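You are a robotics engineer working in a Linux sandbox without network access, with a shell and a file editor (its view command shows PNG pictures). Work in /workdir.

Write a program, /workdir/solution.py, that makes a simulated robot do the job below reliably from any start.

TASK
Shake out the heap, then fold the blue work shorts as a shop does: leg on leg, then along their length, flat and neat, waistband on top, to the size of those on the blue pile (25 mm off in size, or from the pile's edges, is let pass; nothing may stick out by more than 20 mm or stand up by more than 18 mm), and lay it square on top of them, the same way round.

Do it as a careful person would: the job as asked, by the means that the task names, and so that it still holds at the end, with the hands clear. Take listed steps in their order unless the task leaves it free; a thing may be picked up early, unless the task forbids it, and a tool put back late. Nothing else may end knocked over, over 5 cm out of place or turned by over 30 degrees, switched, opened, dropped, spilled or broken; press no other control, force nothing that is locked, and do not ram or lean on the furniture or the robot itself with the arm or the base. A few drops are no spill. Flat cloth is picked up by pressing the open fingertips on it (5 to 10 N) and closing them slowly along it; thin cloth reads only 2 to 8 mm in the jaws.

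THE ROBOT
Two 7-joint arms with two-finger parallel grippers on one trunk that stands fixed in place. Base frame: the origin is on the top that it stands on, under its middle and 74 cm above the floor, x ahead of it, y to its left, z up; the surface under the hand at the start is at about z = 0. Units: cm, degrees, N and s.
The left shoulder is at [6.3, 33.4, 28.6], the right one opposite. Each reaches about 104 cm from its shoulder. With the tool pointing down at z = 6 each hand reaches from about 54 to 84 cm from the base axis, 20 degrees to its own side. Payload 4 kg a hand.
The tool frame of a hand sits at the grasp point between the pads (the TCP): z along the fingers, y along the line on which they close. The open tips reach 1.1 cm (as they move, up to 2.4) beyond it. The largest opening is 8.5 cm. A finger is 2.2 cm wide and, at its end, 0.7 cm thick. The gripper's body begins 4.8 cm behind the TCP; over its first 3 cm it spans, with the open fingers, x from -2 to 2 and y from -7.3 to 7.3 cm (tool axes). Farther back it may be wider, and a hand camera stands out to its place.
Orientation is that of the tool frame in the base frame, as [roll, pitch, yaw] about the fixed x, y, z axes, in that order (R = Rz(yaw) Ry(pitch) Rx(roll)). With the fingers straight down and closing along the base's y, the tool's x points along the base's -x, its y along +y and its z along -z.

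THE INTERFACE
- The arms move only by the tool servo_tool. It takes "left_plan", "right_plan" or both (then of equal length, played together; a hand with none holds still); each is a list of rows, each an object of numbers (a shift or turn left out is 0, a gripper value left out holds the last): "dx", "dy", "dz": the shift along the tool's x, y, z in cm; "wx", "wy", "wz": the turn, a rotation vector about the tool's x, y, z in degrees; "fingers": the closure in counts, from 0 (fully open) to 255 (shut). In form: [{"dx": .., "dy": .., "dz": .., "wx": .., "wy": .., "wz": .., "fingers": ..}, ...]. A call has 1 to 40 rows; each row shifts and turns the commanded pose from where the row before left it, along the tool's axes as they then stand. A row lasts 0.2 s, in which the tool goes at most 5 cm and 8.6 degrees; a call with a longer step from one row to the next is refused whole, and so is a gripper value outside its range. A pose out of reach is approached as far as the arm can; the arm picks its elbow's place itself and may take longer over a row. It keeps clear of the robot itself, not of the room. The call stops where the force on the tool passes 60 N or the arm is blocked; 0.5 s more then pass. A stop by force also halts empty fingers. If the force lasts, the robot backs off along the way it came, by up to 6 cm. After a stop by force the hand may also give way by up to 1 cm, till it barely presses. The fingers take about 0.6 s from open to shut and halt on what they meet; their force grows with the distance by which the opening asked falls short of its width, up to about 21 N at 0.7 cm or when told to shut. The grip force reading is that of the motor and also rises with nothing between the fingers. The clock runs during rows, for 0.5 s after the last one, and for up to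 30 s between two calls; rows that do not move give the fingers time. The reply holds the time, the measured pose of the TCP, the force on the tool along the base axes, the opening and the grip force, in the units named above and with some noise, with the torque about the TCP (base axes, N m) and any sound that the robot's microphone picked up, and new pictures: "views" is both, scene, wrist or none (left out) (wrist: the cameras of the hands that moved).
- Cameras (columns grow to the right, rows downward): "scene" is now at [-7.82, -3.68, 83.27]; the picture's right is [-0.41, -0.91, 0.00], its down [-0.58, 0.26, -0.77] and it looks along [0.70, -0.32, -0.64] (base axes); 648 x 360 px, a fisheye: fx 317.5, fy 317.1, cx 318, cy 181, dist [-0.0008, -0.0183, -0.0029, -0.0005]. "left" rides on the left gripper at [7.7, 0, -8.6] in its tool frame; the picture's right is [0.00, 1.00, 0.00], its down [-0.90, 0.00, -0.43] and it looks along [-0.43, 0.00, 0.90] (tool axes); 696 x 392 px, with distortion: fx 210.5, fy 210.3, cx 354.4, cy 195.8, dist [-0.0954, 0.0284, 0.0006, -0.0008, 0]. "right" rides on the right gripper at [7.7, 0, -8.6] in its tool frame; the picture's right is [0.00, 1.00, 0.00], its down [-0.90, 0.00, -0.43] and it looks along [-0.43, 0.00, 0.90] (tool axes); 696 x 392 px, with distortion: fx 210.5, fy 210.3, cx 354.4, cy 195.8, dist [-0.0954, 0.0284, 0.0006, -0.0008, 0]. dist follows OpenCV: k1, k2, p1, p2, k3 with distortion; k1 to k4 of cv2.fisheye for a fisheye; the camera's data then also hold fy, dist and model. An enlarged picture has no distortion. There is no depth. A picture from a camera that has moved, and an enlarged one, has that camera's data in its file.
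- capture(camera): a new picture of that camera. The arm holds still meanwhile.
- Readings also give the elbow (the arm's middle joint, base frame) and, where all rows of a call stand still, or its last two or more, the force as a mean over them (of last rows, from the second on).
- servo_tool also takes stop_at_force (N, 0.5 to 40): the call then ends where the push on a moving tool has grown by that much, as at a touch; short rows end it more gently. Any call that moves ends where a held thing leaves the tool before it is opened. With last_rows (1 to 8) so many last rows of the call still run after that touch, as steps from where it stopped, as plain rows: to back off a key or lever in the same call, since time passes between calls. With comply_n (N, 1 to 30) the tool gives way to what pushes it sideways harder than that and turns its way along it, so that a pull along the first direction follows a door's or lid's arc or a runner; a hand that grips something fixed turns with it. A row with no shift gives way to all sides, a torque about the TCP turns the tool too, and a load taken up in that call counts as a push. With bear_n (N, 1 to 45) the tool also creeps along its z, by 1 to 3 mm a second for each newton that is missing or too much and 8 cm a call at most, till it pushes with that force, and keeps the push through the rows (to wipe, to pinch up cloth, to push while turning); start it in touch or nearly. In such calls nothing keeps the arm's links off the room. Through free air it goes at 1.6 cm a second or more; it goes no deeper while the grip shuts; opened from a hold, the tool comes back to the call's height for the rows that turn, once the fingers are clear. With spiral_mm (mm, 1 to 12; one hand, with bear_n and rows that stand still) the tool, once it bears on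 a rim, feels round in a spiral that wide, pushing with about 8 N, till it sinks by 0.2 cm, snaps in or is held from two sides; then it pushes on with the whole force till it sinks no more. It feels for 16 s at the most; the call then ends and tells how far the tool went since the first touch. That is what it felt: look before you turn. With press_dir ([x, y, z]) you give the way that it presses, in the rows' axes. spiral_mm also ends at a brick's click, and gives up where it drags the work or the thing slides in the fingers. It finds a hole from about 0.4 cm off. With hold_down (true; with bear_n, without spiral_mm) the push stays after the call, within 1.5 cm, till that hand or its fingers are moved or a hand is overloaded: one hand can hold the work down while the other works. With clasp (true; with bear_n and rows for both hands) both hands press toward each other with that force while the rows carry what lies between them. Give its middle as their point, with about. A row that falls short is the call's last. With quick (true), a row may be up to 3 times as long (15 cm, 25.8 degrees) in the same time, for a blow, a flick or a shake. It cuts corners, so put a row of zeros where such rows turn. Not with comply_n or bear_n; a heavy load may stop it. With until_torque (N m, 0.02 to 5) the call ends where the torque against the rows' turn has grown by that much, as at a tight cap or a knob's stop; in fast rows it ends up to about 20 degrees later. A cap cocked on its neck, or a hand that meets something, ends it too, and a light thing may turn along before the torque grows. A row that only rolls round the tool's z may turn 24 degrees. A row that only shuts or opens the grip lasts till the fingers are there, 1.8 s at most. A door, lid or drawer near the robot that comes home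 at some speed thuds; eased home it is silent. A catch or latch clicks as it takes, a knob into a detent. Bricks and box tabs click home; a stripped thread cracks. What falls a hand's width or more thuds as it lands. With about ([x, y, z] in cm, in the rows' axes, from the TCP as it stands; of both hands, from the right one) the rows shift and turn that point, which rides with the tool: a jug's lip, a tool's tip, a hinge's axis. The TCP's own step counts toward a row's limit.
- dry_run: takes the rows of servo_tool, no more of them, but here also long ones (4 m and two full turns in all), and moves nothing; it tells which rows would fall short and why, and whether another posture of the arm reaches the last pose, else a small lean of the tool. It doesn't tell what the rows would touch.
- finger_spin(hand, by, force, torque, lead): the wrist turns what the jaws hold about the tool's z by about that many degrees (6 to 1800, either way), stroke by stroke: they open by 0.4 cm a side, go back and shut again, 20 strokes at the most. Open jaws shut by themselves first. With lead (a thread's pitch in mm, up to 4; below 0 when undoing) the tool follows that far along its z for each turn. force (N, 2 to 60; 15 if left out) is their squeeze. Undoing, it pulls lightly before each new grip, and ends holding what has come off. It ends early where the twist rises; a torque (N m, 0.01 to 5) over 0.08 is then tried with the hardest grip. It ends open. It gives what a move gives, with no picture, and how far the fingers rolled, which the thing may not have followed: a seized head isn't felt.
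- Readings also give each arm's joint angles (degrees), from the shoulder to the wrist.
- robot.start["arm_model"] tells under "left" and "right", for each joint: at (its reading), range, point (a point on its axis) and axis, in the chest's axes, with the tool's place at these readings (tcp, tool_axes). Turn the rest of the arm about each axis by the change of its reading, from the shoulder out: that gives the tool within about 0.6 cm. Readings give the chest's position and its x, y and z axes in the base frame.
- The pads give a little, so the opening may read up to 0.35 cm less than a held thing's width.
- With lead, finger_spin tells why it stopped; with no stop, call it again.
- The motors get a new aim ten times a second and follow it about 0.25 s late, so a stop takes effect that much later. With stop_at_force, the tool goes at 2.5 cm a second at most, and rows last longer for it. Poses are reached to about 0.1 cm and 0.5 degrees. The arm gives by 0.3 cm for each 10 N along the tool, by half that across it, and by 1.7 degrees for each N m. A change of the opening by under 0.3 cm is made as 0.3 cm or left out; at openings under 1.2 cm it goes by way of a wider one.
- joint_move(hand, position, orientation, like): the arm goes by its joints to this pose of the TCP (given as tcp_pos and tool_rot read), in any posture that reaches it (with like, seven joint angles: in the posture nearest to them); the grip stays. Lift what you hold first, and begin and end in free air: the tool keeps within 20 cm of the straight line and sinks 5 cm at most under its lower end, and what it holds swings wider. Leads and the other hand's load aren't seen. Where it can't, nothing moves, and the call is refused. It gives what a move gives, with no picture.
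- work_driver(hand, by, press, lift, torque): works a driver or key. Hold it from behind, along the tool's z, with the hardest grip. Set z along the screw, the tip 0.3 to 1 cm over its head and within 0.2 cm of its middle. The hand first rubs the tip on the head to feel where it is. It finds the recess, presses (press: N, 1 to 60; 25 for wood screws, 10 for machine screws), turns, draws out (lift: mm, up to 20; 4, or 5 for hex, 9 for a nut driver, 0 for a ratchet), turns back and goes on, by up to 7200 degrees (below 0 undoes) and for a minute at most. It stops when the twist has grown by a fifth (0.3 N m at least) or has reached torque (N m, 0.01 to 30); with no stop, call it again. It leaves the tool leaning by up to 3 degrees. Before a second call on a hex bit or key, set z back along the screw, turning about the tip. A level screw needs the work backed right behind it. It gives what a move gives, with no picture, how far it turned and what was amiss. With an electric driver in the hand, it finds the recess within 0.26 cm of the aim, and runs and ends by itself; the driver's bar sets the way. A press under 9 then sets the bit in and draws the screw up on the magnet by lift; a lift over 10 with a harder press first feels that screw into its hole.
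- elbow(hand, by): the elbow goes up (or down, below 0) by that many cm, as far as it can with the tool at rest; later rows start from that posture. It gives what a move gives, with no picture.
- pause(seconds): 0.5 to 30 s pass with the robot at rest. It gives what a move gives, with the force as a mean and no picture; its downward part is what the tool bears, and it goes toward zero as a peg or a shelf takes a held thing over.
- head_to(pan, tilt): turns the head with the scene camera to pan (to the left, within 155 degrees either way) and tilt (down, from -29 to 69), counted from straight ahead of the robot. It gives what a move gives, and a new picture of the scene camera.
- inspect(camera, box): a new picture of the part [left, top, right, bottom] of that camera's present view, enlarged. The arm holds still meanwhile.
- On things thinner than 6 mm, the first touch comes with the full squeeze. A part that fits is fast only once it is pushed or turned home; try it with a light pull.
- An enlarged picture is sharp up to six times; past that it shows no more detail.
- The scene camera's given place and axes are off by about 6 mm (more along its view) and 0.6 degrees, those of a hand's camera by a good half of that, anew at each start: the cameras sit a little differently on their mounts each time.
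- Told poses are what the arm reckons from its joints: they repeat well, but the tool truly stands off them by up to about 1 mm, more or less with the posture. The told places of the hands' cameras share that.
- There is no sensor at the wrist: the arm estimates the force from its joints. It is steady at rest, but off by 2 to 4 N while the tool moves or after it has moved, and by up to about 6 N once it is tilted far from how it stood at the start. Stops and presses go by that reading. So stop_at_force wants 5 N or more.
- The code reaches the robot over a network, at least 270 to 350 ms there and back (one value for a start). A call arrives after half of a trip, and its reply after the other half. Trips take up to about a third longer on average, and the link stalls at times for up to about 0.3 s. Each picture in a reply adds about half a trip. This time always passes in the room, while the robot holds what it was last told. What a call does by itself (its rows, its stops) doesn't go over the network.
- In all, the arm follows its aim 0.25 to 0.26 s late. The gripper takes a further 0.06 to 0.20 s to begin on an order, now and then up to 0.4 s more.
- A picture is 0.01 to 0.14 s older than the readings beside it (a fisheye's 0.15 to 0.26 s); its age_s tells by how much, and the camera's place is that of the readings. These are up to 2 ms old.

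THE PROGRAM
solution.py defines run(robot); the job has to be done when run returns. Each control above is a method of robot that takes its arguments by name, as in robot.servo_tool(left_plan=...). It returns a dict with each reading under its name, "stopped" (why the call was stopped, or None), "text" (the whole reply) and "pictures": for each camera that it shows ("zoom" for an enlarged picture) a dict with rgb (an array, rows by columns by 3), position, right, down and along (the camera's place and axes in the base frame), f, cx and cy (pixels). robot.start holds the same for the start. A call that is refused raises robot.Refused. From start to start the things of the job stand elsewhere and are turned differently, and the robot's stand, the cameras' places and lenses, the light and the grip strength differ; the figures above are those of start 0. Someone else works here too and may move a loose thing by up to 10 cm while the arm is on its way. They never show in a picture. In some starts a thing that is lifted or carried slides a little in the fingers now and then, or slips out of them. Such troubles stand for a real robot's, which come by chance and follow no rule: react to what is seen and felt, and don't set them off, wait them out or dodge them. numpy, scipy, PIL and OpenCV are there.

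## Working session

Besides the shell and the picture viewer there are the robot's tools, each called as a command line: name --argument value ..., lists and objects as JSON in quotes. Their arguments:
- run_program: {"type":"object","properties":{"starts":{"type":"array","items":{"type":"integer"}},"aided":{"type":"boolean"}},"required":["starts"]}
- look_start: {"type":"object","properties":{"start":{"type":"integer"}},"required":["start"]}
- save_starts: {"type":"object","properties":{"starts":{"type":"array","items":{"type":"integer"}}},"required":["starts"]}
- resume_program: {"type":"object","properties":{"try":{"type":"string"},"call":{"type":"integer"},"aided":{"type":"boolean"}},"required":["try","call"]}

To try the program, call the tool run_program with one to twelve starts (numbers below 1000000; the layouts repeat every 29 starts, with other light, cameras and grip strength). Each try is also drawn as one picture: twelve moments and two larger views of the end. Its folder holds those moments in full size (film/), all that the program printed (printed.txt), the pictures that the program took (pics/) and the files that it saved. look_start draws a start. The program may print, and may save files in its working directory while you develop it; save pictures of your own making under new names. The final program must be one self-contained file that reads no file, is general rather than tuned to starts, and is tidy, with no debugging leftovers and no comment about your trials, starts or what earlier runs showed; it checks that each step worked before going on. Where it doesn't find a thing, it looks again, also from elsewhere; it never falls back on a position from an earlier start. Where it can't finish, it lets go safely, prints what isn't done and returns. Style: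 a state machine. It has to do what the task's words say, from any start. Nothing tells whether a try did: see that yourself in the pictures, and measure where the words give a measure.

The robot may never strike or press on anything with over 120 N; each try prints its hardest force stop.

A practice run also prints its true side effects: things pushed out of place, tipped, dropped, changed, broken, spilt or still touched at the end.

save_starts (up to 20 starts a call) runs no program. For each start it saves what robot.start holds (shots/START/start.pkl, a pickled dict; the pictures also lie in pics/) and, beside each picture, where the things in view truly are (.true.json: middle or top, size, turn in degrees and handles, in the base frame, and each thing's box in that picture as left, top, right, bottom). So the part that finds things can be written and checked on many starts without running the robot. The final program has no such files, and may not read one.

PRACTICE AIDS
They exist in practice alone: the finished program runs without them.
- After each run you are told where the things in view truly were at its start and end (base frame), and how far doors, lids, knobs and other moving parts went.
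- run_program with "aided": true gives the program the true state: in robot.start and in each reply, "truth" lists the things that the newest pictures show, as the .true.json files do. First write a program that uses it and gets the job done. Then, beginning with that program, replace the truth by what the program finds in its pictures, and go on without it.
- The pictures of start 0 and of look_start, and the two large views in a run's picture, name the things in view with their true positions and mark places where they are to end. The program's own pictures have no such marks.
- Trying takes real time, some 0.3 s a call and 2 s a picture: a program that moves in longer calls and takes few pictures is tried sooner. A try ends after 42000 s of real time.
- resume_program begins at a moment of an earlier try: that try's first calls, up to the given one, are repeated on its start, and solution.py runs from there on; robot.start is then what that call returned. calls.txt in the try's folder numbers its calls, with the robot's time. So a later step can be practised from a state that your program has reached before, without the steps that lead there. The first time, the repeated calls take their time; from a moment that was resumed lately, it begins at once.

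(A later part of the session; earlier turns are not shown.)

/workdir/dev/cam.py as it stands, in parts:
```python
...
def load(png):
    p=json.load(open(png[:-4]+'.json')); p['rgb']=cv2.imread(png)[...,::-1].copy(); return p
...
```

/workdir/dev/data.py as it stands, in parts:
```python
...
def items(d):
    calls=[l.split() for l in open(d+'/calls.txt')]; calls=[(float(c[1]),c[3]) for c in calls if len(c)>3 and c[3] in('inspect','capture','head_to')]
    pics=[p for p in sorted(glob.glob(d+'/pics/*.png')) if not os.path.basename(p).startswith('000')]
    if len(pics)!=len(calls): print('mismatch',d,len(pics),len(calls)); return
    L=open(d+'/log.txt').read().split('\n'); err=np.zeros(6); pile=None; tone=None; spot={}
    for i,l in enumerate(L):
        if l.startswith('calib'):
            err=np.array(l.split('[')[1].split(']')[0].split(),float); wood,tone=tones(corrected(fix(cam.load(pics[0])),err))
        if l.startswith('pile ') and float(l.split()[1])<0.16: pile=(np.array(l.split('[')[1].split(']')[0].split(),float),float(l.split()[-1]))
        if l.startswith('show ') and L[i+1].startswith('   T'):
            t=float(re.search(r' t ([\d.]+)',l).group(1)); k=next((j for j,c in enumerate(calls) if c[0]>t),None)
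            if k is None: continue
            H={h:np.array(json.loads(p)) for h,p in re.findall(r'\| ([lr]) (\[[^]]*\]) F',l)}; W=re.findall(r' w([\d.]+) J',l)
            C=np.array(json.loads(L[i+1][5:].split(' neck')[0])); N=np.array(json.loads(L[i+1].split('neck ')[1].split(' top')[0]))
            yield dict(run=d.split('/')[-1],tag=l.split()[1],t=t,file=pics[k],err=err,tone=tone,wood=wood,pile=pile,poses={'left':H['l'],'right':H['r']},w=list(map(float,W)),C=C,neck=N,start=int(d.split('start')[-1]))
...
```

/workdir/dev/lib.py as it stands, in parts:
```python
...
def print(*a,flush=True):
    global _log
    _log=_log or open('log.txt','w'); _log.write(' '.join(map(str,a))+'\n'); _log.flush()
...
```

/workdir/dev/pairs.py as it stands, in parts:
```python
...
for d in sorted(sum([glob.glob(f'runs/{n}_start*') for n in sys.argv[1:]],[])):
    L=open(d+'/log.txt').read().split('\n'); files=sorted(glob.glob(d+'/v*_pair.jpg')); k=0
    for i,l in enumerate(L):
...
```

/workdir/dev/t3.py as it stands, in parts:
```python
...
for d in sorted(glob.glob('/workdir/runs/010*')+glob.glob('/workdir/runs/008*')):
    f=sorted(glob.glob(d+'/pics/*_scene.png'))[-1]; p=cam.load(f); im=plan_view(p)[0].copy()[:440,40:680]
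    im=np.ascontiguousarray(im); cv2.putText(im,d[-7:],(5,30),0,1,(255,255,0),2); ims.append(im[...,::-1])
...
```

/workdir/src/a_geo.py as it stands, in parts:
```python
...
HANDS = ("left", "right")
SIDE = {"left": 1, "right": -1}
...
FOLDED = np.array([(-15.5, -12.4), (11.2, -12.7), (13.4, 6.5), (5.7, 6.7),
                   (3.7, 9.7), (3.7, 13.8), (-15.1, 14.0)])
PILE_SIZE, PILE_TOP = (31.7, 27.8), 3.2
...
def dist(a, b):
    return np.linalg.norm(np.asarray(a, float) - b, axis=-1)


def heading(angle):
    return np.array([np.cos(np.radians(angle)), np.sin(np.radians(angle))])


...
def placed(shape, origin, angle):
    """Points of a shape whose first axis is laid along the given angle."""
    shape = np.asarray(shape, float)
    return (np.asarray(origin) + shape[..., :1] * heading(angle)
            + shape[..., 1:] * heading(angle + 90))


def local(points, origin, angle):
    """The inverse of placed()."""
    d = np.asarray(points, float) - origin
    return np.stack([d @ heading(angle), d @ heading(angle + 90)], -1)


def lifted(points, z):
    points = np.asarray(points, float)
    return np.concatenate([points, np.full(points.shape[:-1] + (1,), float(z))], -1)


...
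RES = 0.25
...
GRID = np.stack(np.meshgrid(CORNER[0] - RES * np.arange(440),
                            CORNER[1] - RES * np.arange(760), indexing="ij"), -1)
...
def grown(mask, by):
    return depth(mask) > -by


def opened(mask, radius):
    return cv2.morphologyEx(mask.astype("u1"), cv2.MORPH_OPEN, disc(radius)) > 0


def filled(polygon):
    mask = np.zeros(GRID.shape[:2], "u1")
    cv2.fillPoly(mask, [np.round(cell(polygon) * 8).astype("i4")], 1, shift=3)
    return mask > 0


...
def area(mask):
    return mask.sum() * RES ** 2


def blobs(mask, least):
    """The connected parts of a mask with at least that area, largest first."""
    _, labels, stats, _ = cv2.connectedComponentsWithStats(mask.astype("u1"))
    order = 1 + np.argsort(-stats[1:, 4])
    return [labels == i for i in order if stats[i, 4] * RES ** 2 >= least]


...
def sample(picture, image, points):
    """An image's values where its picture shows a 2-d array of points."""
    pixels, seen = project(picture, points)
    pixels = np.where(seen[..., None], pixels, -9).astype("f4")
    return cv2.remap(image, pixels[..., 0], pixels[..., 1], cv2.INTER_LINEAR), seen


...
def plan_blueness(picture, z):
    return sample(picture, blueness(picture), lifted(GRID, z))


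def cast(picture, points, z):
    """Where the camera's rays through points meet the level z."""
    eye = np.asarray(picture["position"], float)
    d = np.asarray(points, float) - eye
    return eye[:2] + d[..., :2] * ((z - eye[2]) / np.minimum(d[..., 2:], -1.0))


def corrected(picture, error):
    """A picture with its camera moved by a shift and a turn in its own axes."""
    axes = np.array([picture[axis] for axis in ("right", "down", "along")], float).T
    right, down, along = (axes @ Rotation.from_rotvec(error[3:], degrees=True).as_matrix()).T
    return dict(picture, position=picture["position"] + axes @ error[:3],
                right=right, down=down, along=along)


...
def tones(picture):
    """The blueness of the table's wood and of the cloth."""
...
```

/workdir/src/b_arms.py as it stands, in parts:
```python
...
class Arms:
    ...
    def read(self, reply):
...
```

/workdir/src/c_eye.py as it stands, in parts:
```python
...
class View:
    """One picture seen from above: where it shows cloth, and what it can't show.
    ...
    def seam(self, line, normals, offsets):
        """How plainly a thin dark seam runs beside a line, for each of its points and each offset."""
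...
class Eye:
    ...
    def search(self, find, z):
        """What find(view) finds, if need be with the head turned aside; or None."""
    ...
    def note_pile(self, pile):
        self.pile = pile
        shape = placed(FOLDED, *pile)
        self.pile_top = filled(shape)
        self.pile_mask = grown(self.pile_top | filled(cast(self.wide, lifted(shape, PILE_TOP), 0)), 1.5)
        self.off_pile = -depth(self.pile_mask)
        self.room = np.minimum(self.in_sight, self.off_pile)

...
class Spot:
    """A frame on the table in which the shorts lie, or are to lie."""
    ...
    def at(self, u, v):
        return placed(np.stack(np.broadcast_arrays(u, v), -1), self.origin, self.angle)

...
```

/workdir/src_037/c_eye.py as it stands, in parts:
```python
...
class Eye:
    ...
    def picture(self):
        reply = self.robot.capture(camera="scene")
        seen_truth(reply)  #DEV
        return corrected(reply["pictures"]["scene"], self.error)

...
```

View /workdir/dev/m.png

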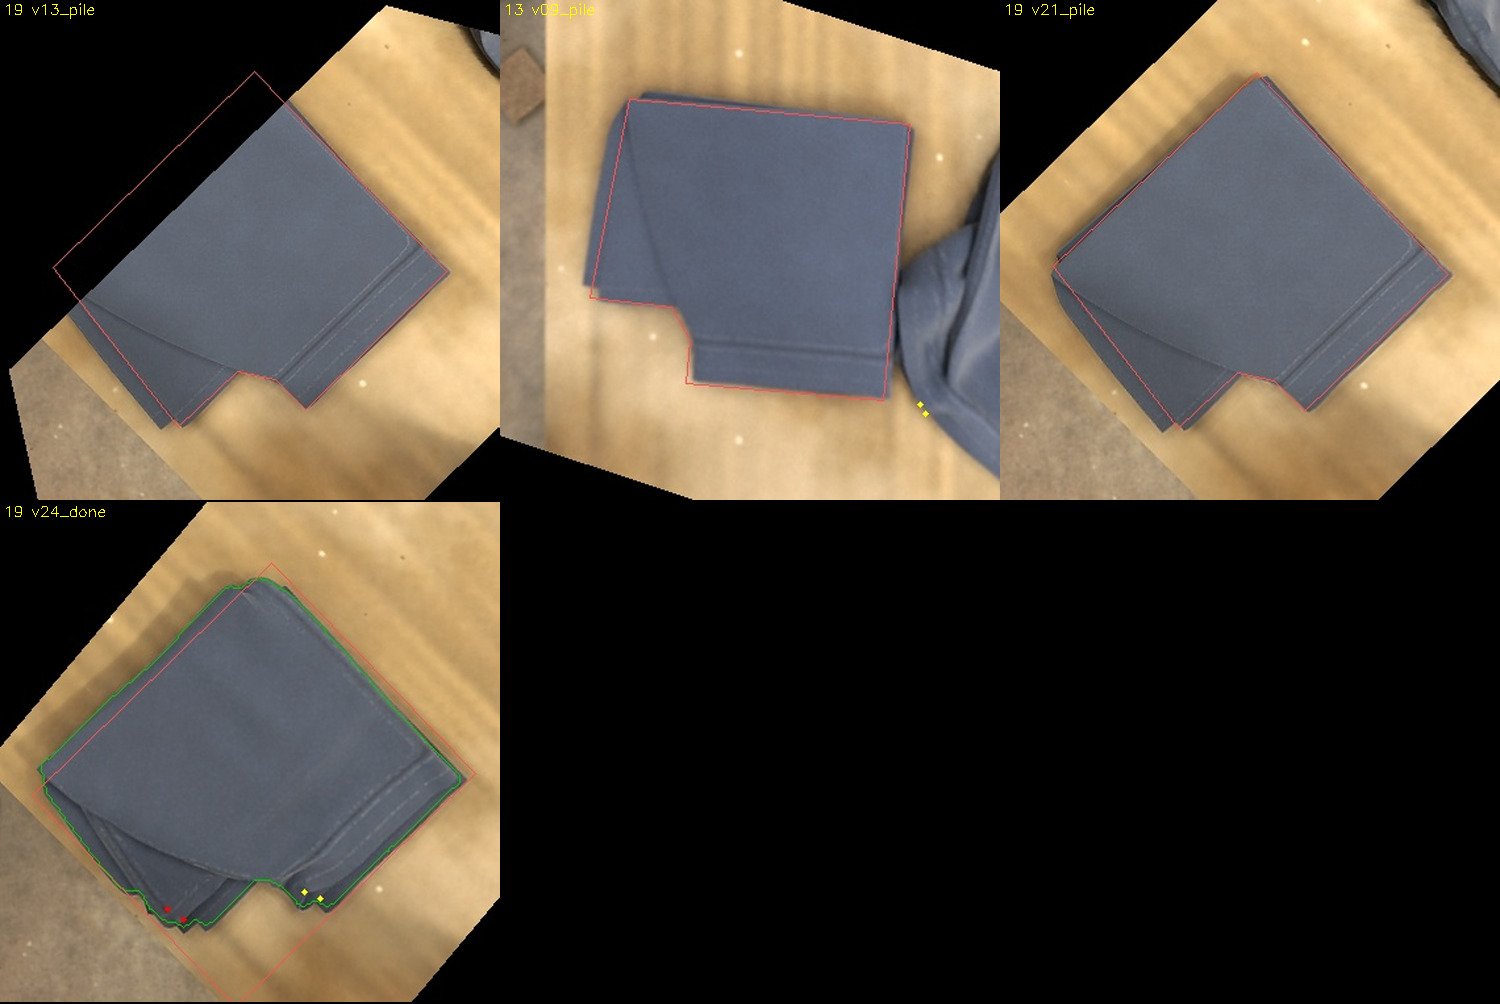

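```bash
cd /workdir && cp -r src src_042 && cat > dev/saved.py <<'E'
"""Saved zoom pictures by tag, with truth."""
import sys,glob,re,json,pickle; sys.path[:0]=['/workdir/dev']; import cam
exec(''.join(open(f'/workdir/src/{n}.py').read() for n in ('a_geo','b_arms','c_eye','d_plan','d_job')))
def log(*a): pass
def saved(tag,runs=('039','042'),z=0.5):
    for d in sorted(sum([glob.glob(f'/workdir/runs/{n}_start*') for n in runs],[])):
        L=open(d+'/log.txt').read().split('\n')
        ts=[float(l.split()[1]) for l in open(d+'/calls.txt') if l.strip().endswith('inspect')]
        zs=sorted(glob.glob(d+'/pics/*_zoom.png')); assert len(ts)==len(zs),(d,len(ts),len(zs))
        err=np.array(re.findall(r'-?[\d.]+',[l for l in L if l.startswith('calib')][0])[1:],float)
        scenes=sorted(glob.glob(d+'/pics/*_scene.png')); wide=corrected(cam.load(scenes[1]),err); wood,tone=tones(wide)
        for i,l in enumerate(L):
            if l.startswith('show '+tag):
                t=float(re.search(r' t ([\d.]+)',l).group(1)); k=np.searchsorted(ts,t)
                if tag=='done': k-=1
                p=cam.load(zs[k]); p={a:(np.array(b) if isinstance(b,list) else b) for a,b in p.items()}
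                pl=[re.findall(r'-?[\d.]+',x) for x in L[:i] if x.startswith('pile ')]; pl=[np.array(x,float) for x in pl if float(x[0])<0.15][-1]
                pile=(pl[1:3],pl[3])
                if tag=='done': tn=float(np.median(plan_blueness(p,z)[0][dist(GRID,pile[0])<5])); view=View(p,tn,z,[])
                else: view=View(corrected(p,err),tone,z,[])
                shape=placed(FOLDED,*pile); pm=grown(filled(shape)|filled(cast(wide,lifted(shape,PILE_TOP),0)),1.5)
                C=np.array(json.loads(L[i+1][5:].split(' neck')[0])); neck=np.array(json.loads(L[i+1].split(' neck ')[1].split(' top')[0]))
                plan=[x for x in L[:i] if x.startswith('plan')][-1]; sp=[Spot(np.array(a),b) for a,b,c in eval('['+plan.split(' ',2)[2].replace(') (','),(')+']')]
                yield dict(name=d[14:]+'@%d'%t,view=view,pile=pile,pile_mask=pm,C=C,neck=neck,open=sp[3],halved=sp[4],next=L[i+2])
def beside(s):
    b=s['view'].cloth&~s['pile_mask']; parts=blobs(opened(b,0.75),25); return binary_fill_holes(grown(parts[0],1.0)&b)
def uncut(s):
    b=beside(s); return binary_fill_holes(max(blobs(opened(s['view'].cloth,0.75),20),key=lambda p:area(p&b)))
E
cat > /tmp/t1.py <<'E'
exec(open('/workdir/dev/saved.py').read())
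S=list(saved('open')); pickle.dump([(s['name']) for s in S],open('/tmp/names.pkl','wb'))
tiles=[]
for s in S:
    view,spot=s['view'],s['open']; mask=uncut(s)
    pts=spot.local(GRID[mask&~s['pile_mask']]); cs={}
    for h in HANDS:
        near=pts[dist(pts,(-2,SIDE[h]*18.5))<7]
        cs[h]=near[(near@(-1,SIDE[h])).argmax()] if len(near) else np.array([0,0.])
    W=spot.local(s['C'][2:,:2]); W=W[np.argsort(-W[:,1])]; nk=spot.local(s['neck'][:2])
    us=np.arange(3,19,RES); vs=np.arange(-5,5,0.08)
    pl=view.seam(spot.at(us,0),np.tile(heading(spot.angle+90),(len(us),1)),vs)
    pl2=cv2.dilate(pl,np.ones((1,5)))
    best=max((np.mean(np.minimum(pl2[np.arange(len(us)),np.linspace(a,b,len(us)).round().astype(int)],0.06)),vs[a],vs[b]) for a in range(0,len(vs),2) for b in range(max(a-36,0),min(a+37,len(vs)),2))
    print(s['name'],'corners',np.round([cs['left'],cs['right']],1).tolist(),'true',W.round(1).tolist(),'neck',nk.round(1),'mid %.1f'%((cs['left'][1]+cs['right'][1])/2),'seam',np.round(best,3))
    G=spot.at(*np.meshgrid(np.arange(-6,24,0.1)[::-1],np.arange(-22,22,0.1)[::-1],indexing='ij'))
    im=sample(view.picture,view.picture['rgb'],lifted(G,0.5))[0]; im=np.clip(im*(130/np.median(im)),0,255).astype('u1').copy()
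    c=lambda q:(int((22-q[1])*10),int((24-q[0])*10))
    for q in cs.values(): cv2.circle(im,c(q),4,(255,0,255),1)
    cv2.circle(im,c((3,best[1])),3,(255,0,0),1); cv2.circle(im,c((19,best[2])),3,(255,0,0),1); cv2.circle(im,c(nk),2,(255,255,0),-1)
    cv2.putText(im,s['name'],(2,12),0,0.45,(255,255,0)); tiles.append(cv2.resize(im,None,fx=.75,fy=.75,interpolation=cv2.INTER_AREA))
while len(tiles)%6: tiles.append(0*tiles[0])
cv2.imwrite('/workdir/dev/m.png',np.vstack([np.hstack(tiles[i:i+6]) for i in range(0,len(tiles),6)])[...,::-1])
E
python3 /tmp/t1.py
```

```text
039_start0@154 corners [[-1.7, 18.5], [-1.3, -18.5]] true [[-2.4, 18.3], [-1.7, -19.1]] neck [-2.8  0.1] mid -0.0 seam [0.044 0.28  0.12 ]
039_start10@157 corners [[-2.0, 18.1], [-0.8, -18.9]] true [[-2.4, 18.4], [-1.0, -19.5]] neck [-2.6 -0.5] mid -0.4 seam [ 0.056 -0.2    0.44 ]
039_start13@236 corners [[0.2, 17.8], [0.4, -19.3]] true [[-0.5, 17.5], [-0.4, -19.5]] neck [-2.3 -0.3] mid -0.7 seam [ 0.056 -0.52  -0.36 ]
039_start16@147 corners [[-0.6, 18.2], [-1.0, -18.7]] true [[-0.8, 19.0], [-1.0, -18.8]] neck [-1.9 -0.4] mid -0.2 seam [ 0.06 -0.36 -0.04]
039_start18@154 corners [[0.0, 18.6], [-1.1, -18.5]] true [[-0.3, 19.0], [-1.7, -18.5]] neck [-1.9 -0.1] mid 0.0 seam [ 0.06 -0.68 -1.16]
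039_start18@298 corners [[0.4, 18.2], [-0.7, -18.2]] true [[0.0, 18.9], [-1.1, -18.3]] neck [-0.9  0.3] mid 0.0 seam [ 0.06 -0.52 -0.52]
039_start19@286 corners [[-1.2, 18.2], [-1.4, -18.5]] true [[-1.4, 18.3], [-2.2, -18.9]] neck [-3.2  0.3] mid -0.1 seam [ 0.059 -0.04   0.28 ]
039_start2@222 corners [[-1.2, 17.8], [-0.6, -18.7]] true [[-1.3, 17.7], [-0.7, -19.6]] neck [-2.5 -0.1] mid -0.5 seam [ 0.057  0.12  -0.04 ]
039_start21@192 corners [[-1.4, 19.8], [-2.5, -18.1]] true [[-2.1, 19.5], [-2.7, -18.9]] neck [-2.8  0.6] mid 0.8 seam [0.051 0.44  0.12 ]
039_start3@173 corners [[-1.3, 17.9], [-1.5, -19.2]] true [[-1.6, 17.9], [-1.7, -19.7]] neck [-2.7 -0.4] mid -0.7 seam [ 0.051  0.12  -0.68 ]
039_start5@144 corners [[-1.6, 17.7], [-1.5, -18.6]] true [[-1.5, 17.4], [-1.5, -19.6]] neck [-2.7 -0.5] mid -0.5 seam [ 0.06 -0.52 -0.52]
039_start7@169 corners [[-0.4, 19.8], [-1.1, -17.7]] true [[-1.7, 18.8], [-0.7, -18.4]] neck [-3.   0.6] mid 1.1 seam [0.058 0.12  0.28 ]
042_start0@167 corners [[-1.1, 18.3], [-0.4, -18.1]] true [[-2.0, 18.6], [-0.9, -18.6]] neck [-3.3  0.6] mid 0.1 seam [0.049 0.44  1.08 ]
042_start0@408 corners [[2.4, 21.0], [-1.1, -18.4]] true [[-2.0, 18.4], [-1.5, -18.9]] neck [-3.6  0.1] mid 1.3 seam [ 0.045 -0.36   0.6  ]
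042_start0@520 corners [[-1.8, 17.7], [-1.1, -18.5]] true [[-2.7, 18.3], [-1.6, -19.0]] neck [-4. -0.] mid -0.4 seam [0.042 0.28  0.76 ]
042_start0@608 corners [[1.2, 22.4], [3.0, -23.1]] true [[-3.6, 18.0], [-3.1, -17.6]] neck [1.5 0.5] mid -0.4 seam [ 0.045 -1.8   -0.36 ]
042_start1@307 corners [[-0.2, 17.8], [-0.2, -16.6]] true [[-0.4, 18.1], [0.5, -14.1]] neck [4.2 3.3] mid 0.6 seam [ 0.06 -1.32 -1.48]
042_start1@610 corners [[-0.0, 19.0], [-0.7, -17.7]] true [[-0.5, 18.3], [-0.9, -17.9]] neck [-1.3  1. ] mid 0.6 seam [ 0.059 -0.04   0.12 ]
042_start1@644 corners [[0.1, 18.3], [-0.9, -17.0]] true [[-0.3, 17.6], [-1.1, -17.1]] neck [-1.6  1.3] mid 0.6 seam [ 0.06  0.44 -0.52]
042_start1@683 corners [[-0.1, 19.3], [-0.3, -17.5]] true [[0.0, 18.6], [-0.4, -17.7]] neck [-1.2  1.7] mid 0.9 seam [ 0.058 -0.04  -0.52 ]
042_start10@142 corners [[-0.9, 17.4], [-1.0, -17.8]] true [[-1.1, 17.3], [-1.0, -19.0]] neck [-2.6 -0.3] mid -0.2 seam [ 0.054  0.12  -0.68 ]
042_start10@375 corners [[-1.7, 17.7], [-2.4, -18.8]] true [[-1.6, 18.4], [-2.6, -19.0]] neck [-2.4 -0.9] mid -0.5 seam [ 0.055  0.28  -0.52 ]
042_start11@322 corners [[-0.2, 18.5], [-0.3, -17.5]] true [[-0.6, 17.9], [-0.7, -18.8]] neck [-1.1 -0.1] mid 0.5 seam [0.034 0.28  0.28 ]
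042_start13@147 corners [[-0.6, 18.0], [-0.4, -18.9]] true [[-1.2, 17.2], [-0.6, -19.4]] neck [-1.8 -0.1] mid -0.4 seam [ 0.058 -0.2    0.6  ]
042_start16@148 corners [[-0.5, 18.6], [-1.5, -18.8]] true [[-0.7, 19.2], [-1.7, -18.8]] neck [-1.8 -0.7] mid -0.1 seam [ 0.06 -0.36 -0.84]
042_start16@188 corners [[-0.6, 17.9], [-1.3, -17.7]] true [[-0.7, 18.4], [-1.1, -17.8]] neck [-2.3 -0.2] mid 0.1 seam [ 0.06  0.12 -0.84]
042_start16@223 corners [[-1.3, 17.1], [-1.3, -18.6]] true [[-1.0, 18.6], [-1.6, -18.6]] neck [-2.3 -0.9] mid -0.8 seam [ 0.06 -0.36 -1.  ]
042_start16@263 corners [[-1.1, 17.2], [-0.6, -17.5]] true [[-1.1, 17.9], [-0.7, -17.5]] neck [-2.6 -0.6] mid -0.1 seam [ 0.05  0.6  -1.96]
042_start16@297 corners [[-1.0, 17.9], [-2.5, -18.2]] true [[-1.1, 18.9], [-2.8, -18.1]] neck [-2.6 -0.3] mid -0.1 seam [ 0.06  0.28 -0.36]
042_start16@471 corners [[-2.0, 17.2], [-3.3, -17.9]] true [[-1.9, 17.1], [-3.3, -18.4]] neck [0.5 0.1] mid -0.3 seam [0.053 0.28  0.28 ]
042_start16@504 corners [[-1.7, 17.7], [-1.6, -18.2]] true [[-1.8, 17.6], [-1.8, -18.2]] neck [-1.8 -0. ] mid -0.2 seam [0.053 0.76  0.6  ]
042_start16@629 corners [[-0.6, 18.2], [-1.9, -18.1]] true [[-0.3, 18.9], [-1.7, -17.7]] neck [-1.7 -0.5] mid 0.0 seam [ 0.06 -0.04 -1.32]
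042_start18@146 corners [[-0.2, 18.1], [-0.8, -18.9]] true [[-0.4, 18.7], [-0.8, -18.5]] neck [-1.7 -0.2] mid -0.4 seam [ 0.06 -0.2  -0.2 ]
042_start19@247 corners [[-1.6, 17.5], [-0.9, -17.9]] true [[-1.7, 18.1], [0.3, -15.7]] neck [-0.9  0.9] mid -0.2 seam [ 0.057 -1.96  -2.12 ]
042_start19@279 corners [[-1.4, 17.0], [2.7, -22.8]] true [[-1.7, 17.8], [-0.5, -15.8]] neck [-1.1  0.7] mid -2.9 seam [ 0.049 -1.8   -2.28 ]
042_start19@421 corners [[-2.5, 17.7], [-2.1, -17.3]] true [[-1.6, 17.4], [-2.8, -17.6]] neck [-3.5  0.4] mid 0.2 seam [0.053 0.6   2.04 ]
042_start4@250 corners [[0.9, 18.9], [-0.9, -18.2]] true [[-0.9, 18.0], [-1.0, -18.8]] neck [-3.   0.1] mid 0.4 seam [0.045 1.24  1.08 ]
042_start4@385 corners [[-1.1, 18.7], [-1.9, -18.2]] true [[-1.4, 18.8], [-2.3, -18.6]] neck [-2.1 -0.2] mid 0.3 seam [0.058 0.76  0.28 ]
042_start6@474 corners [[-1.8, 18.7], [-2.7, -17.3]] true [[-2.1, 18.8], [-3.1, -17.9]] neck [-3.2 -0.2] mid 0.7 seam [0.051 1.24  2.84 ]
042_start6@510 corners [[-2.7, 16.4], [-2.6, -18.0]] true [[-2.6, 18.0], [-2.9, -18.7]] neck [-3.9 -1.1] mid -0.8 seam [0.059 0.44  2.2  ]
042_start6@539 corners [[1.2, 18.8], [-2.6, -16.9]] true [[-2.2, 18.0], [-3.5, -17.8]] neck [ 0.4 -0.6] mid 0.9 seam [0.06 1.56 2.52]
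042_start8@264 corners [[-2.0, 19.3], [-1.9, -16.3]] true [[-1.7, 18.3], [-1.6, -18.0]] neck [-3.2  0.6] mid 1.5 seam [0.055 1.4   0.6  ]
042_start9@209 corners [[-2.6, 19.0], [-1.2, -18.9]] true [[-3.3, 18.5], [-1.6, -18.7]] neck [-3.8 -0.4] mid 0.1 seam [ 0.06 -0.2  -0.2 ]
042_start9@437 corners [[-2.3, 18.6], [-0.6, -19.4]] true [[-2.9, 18.9], [-2.1, -18.2]] neck [-3.5 -0.5] mid -0.4 seam [ 0.06 -0.2   0.28]
```

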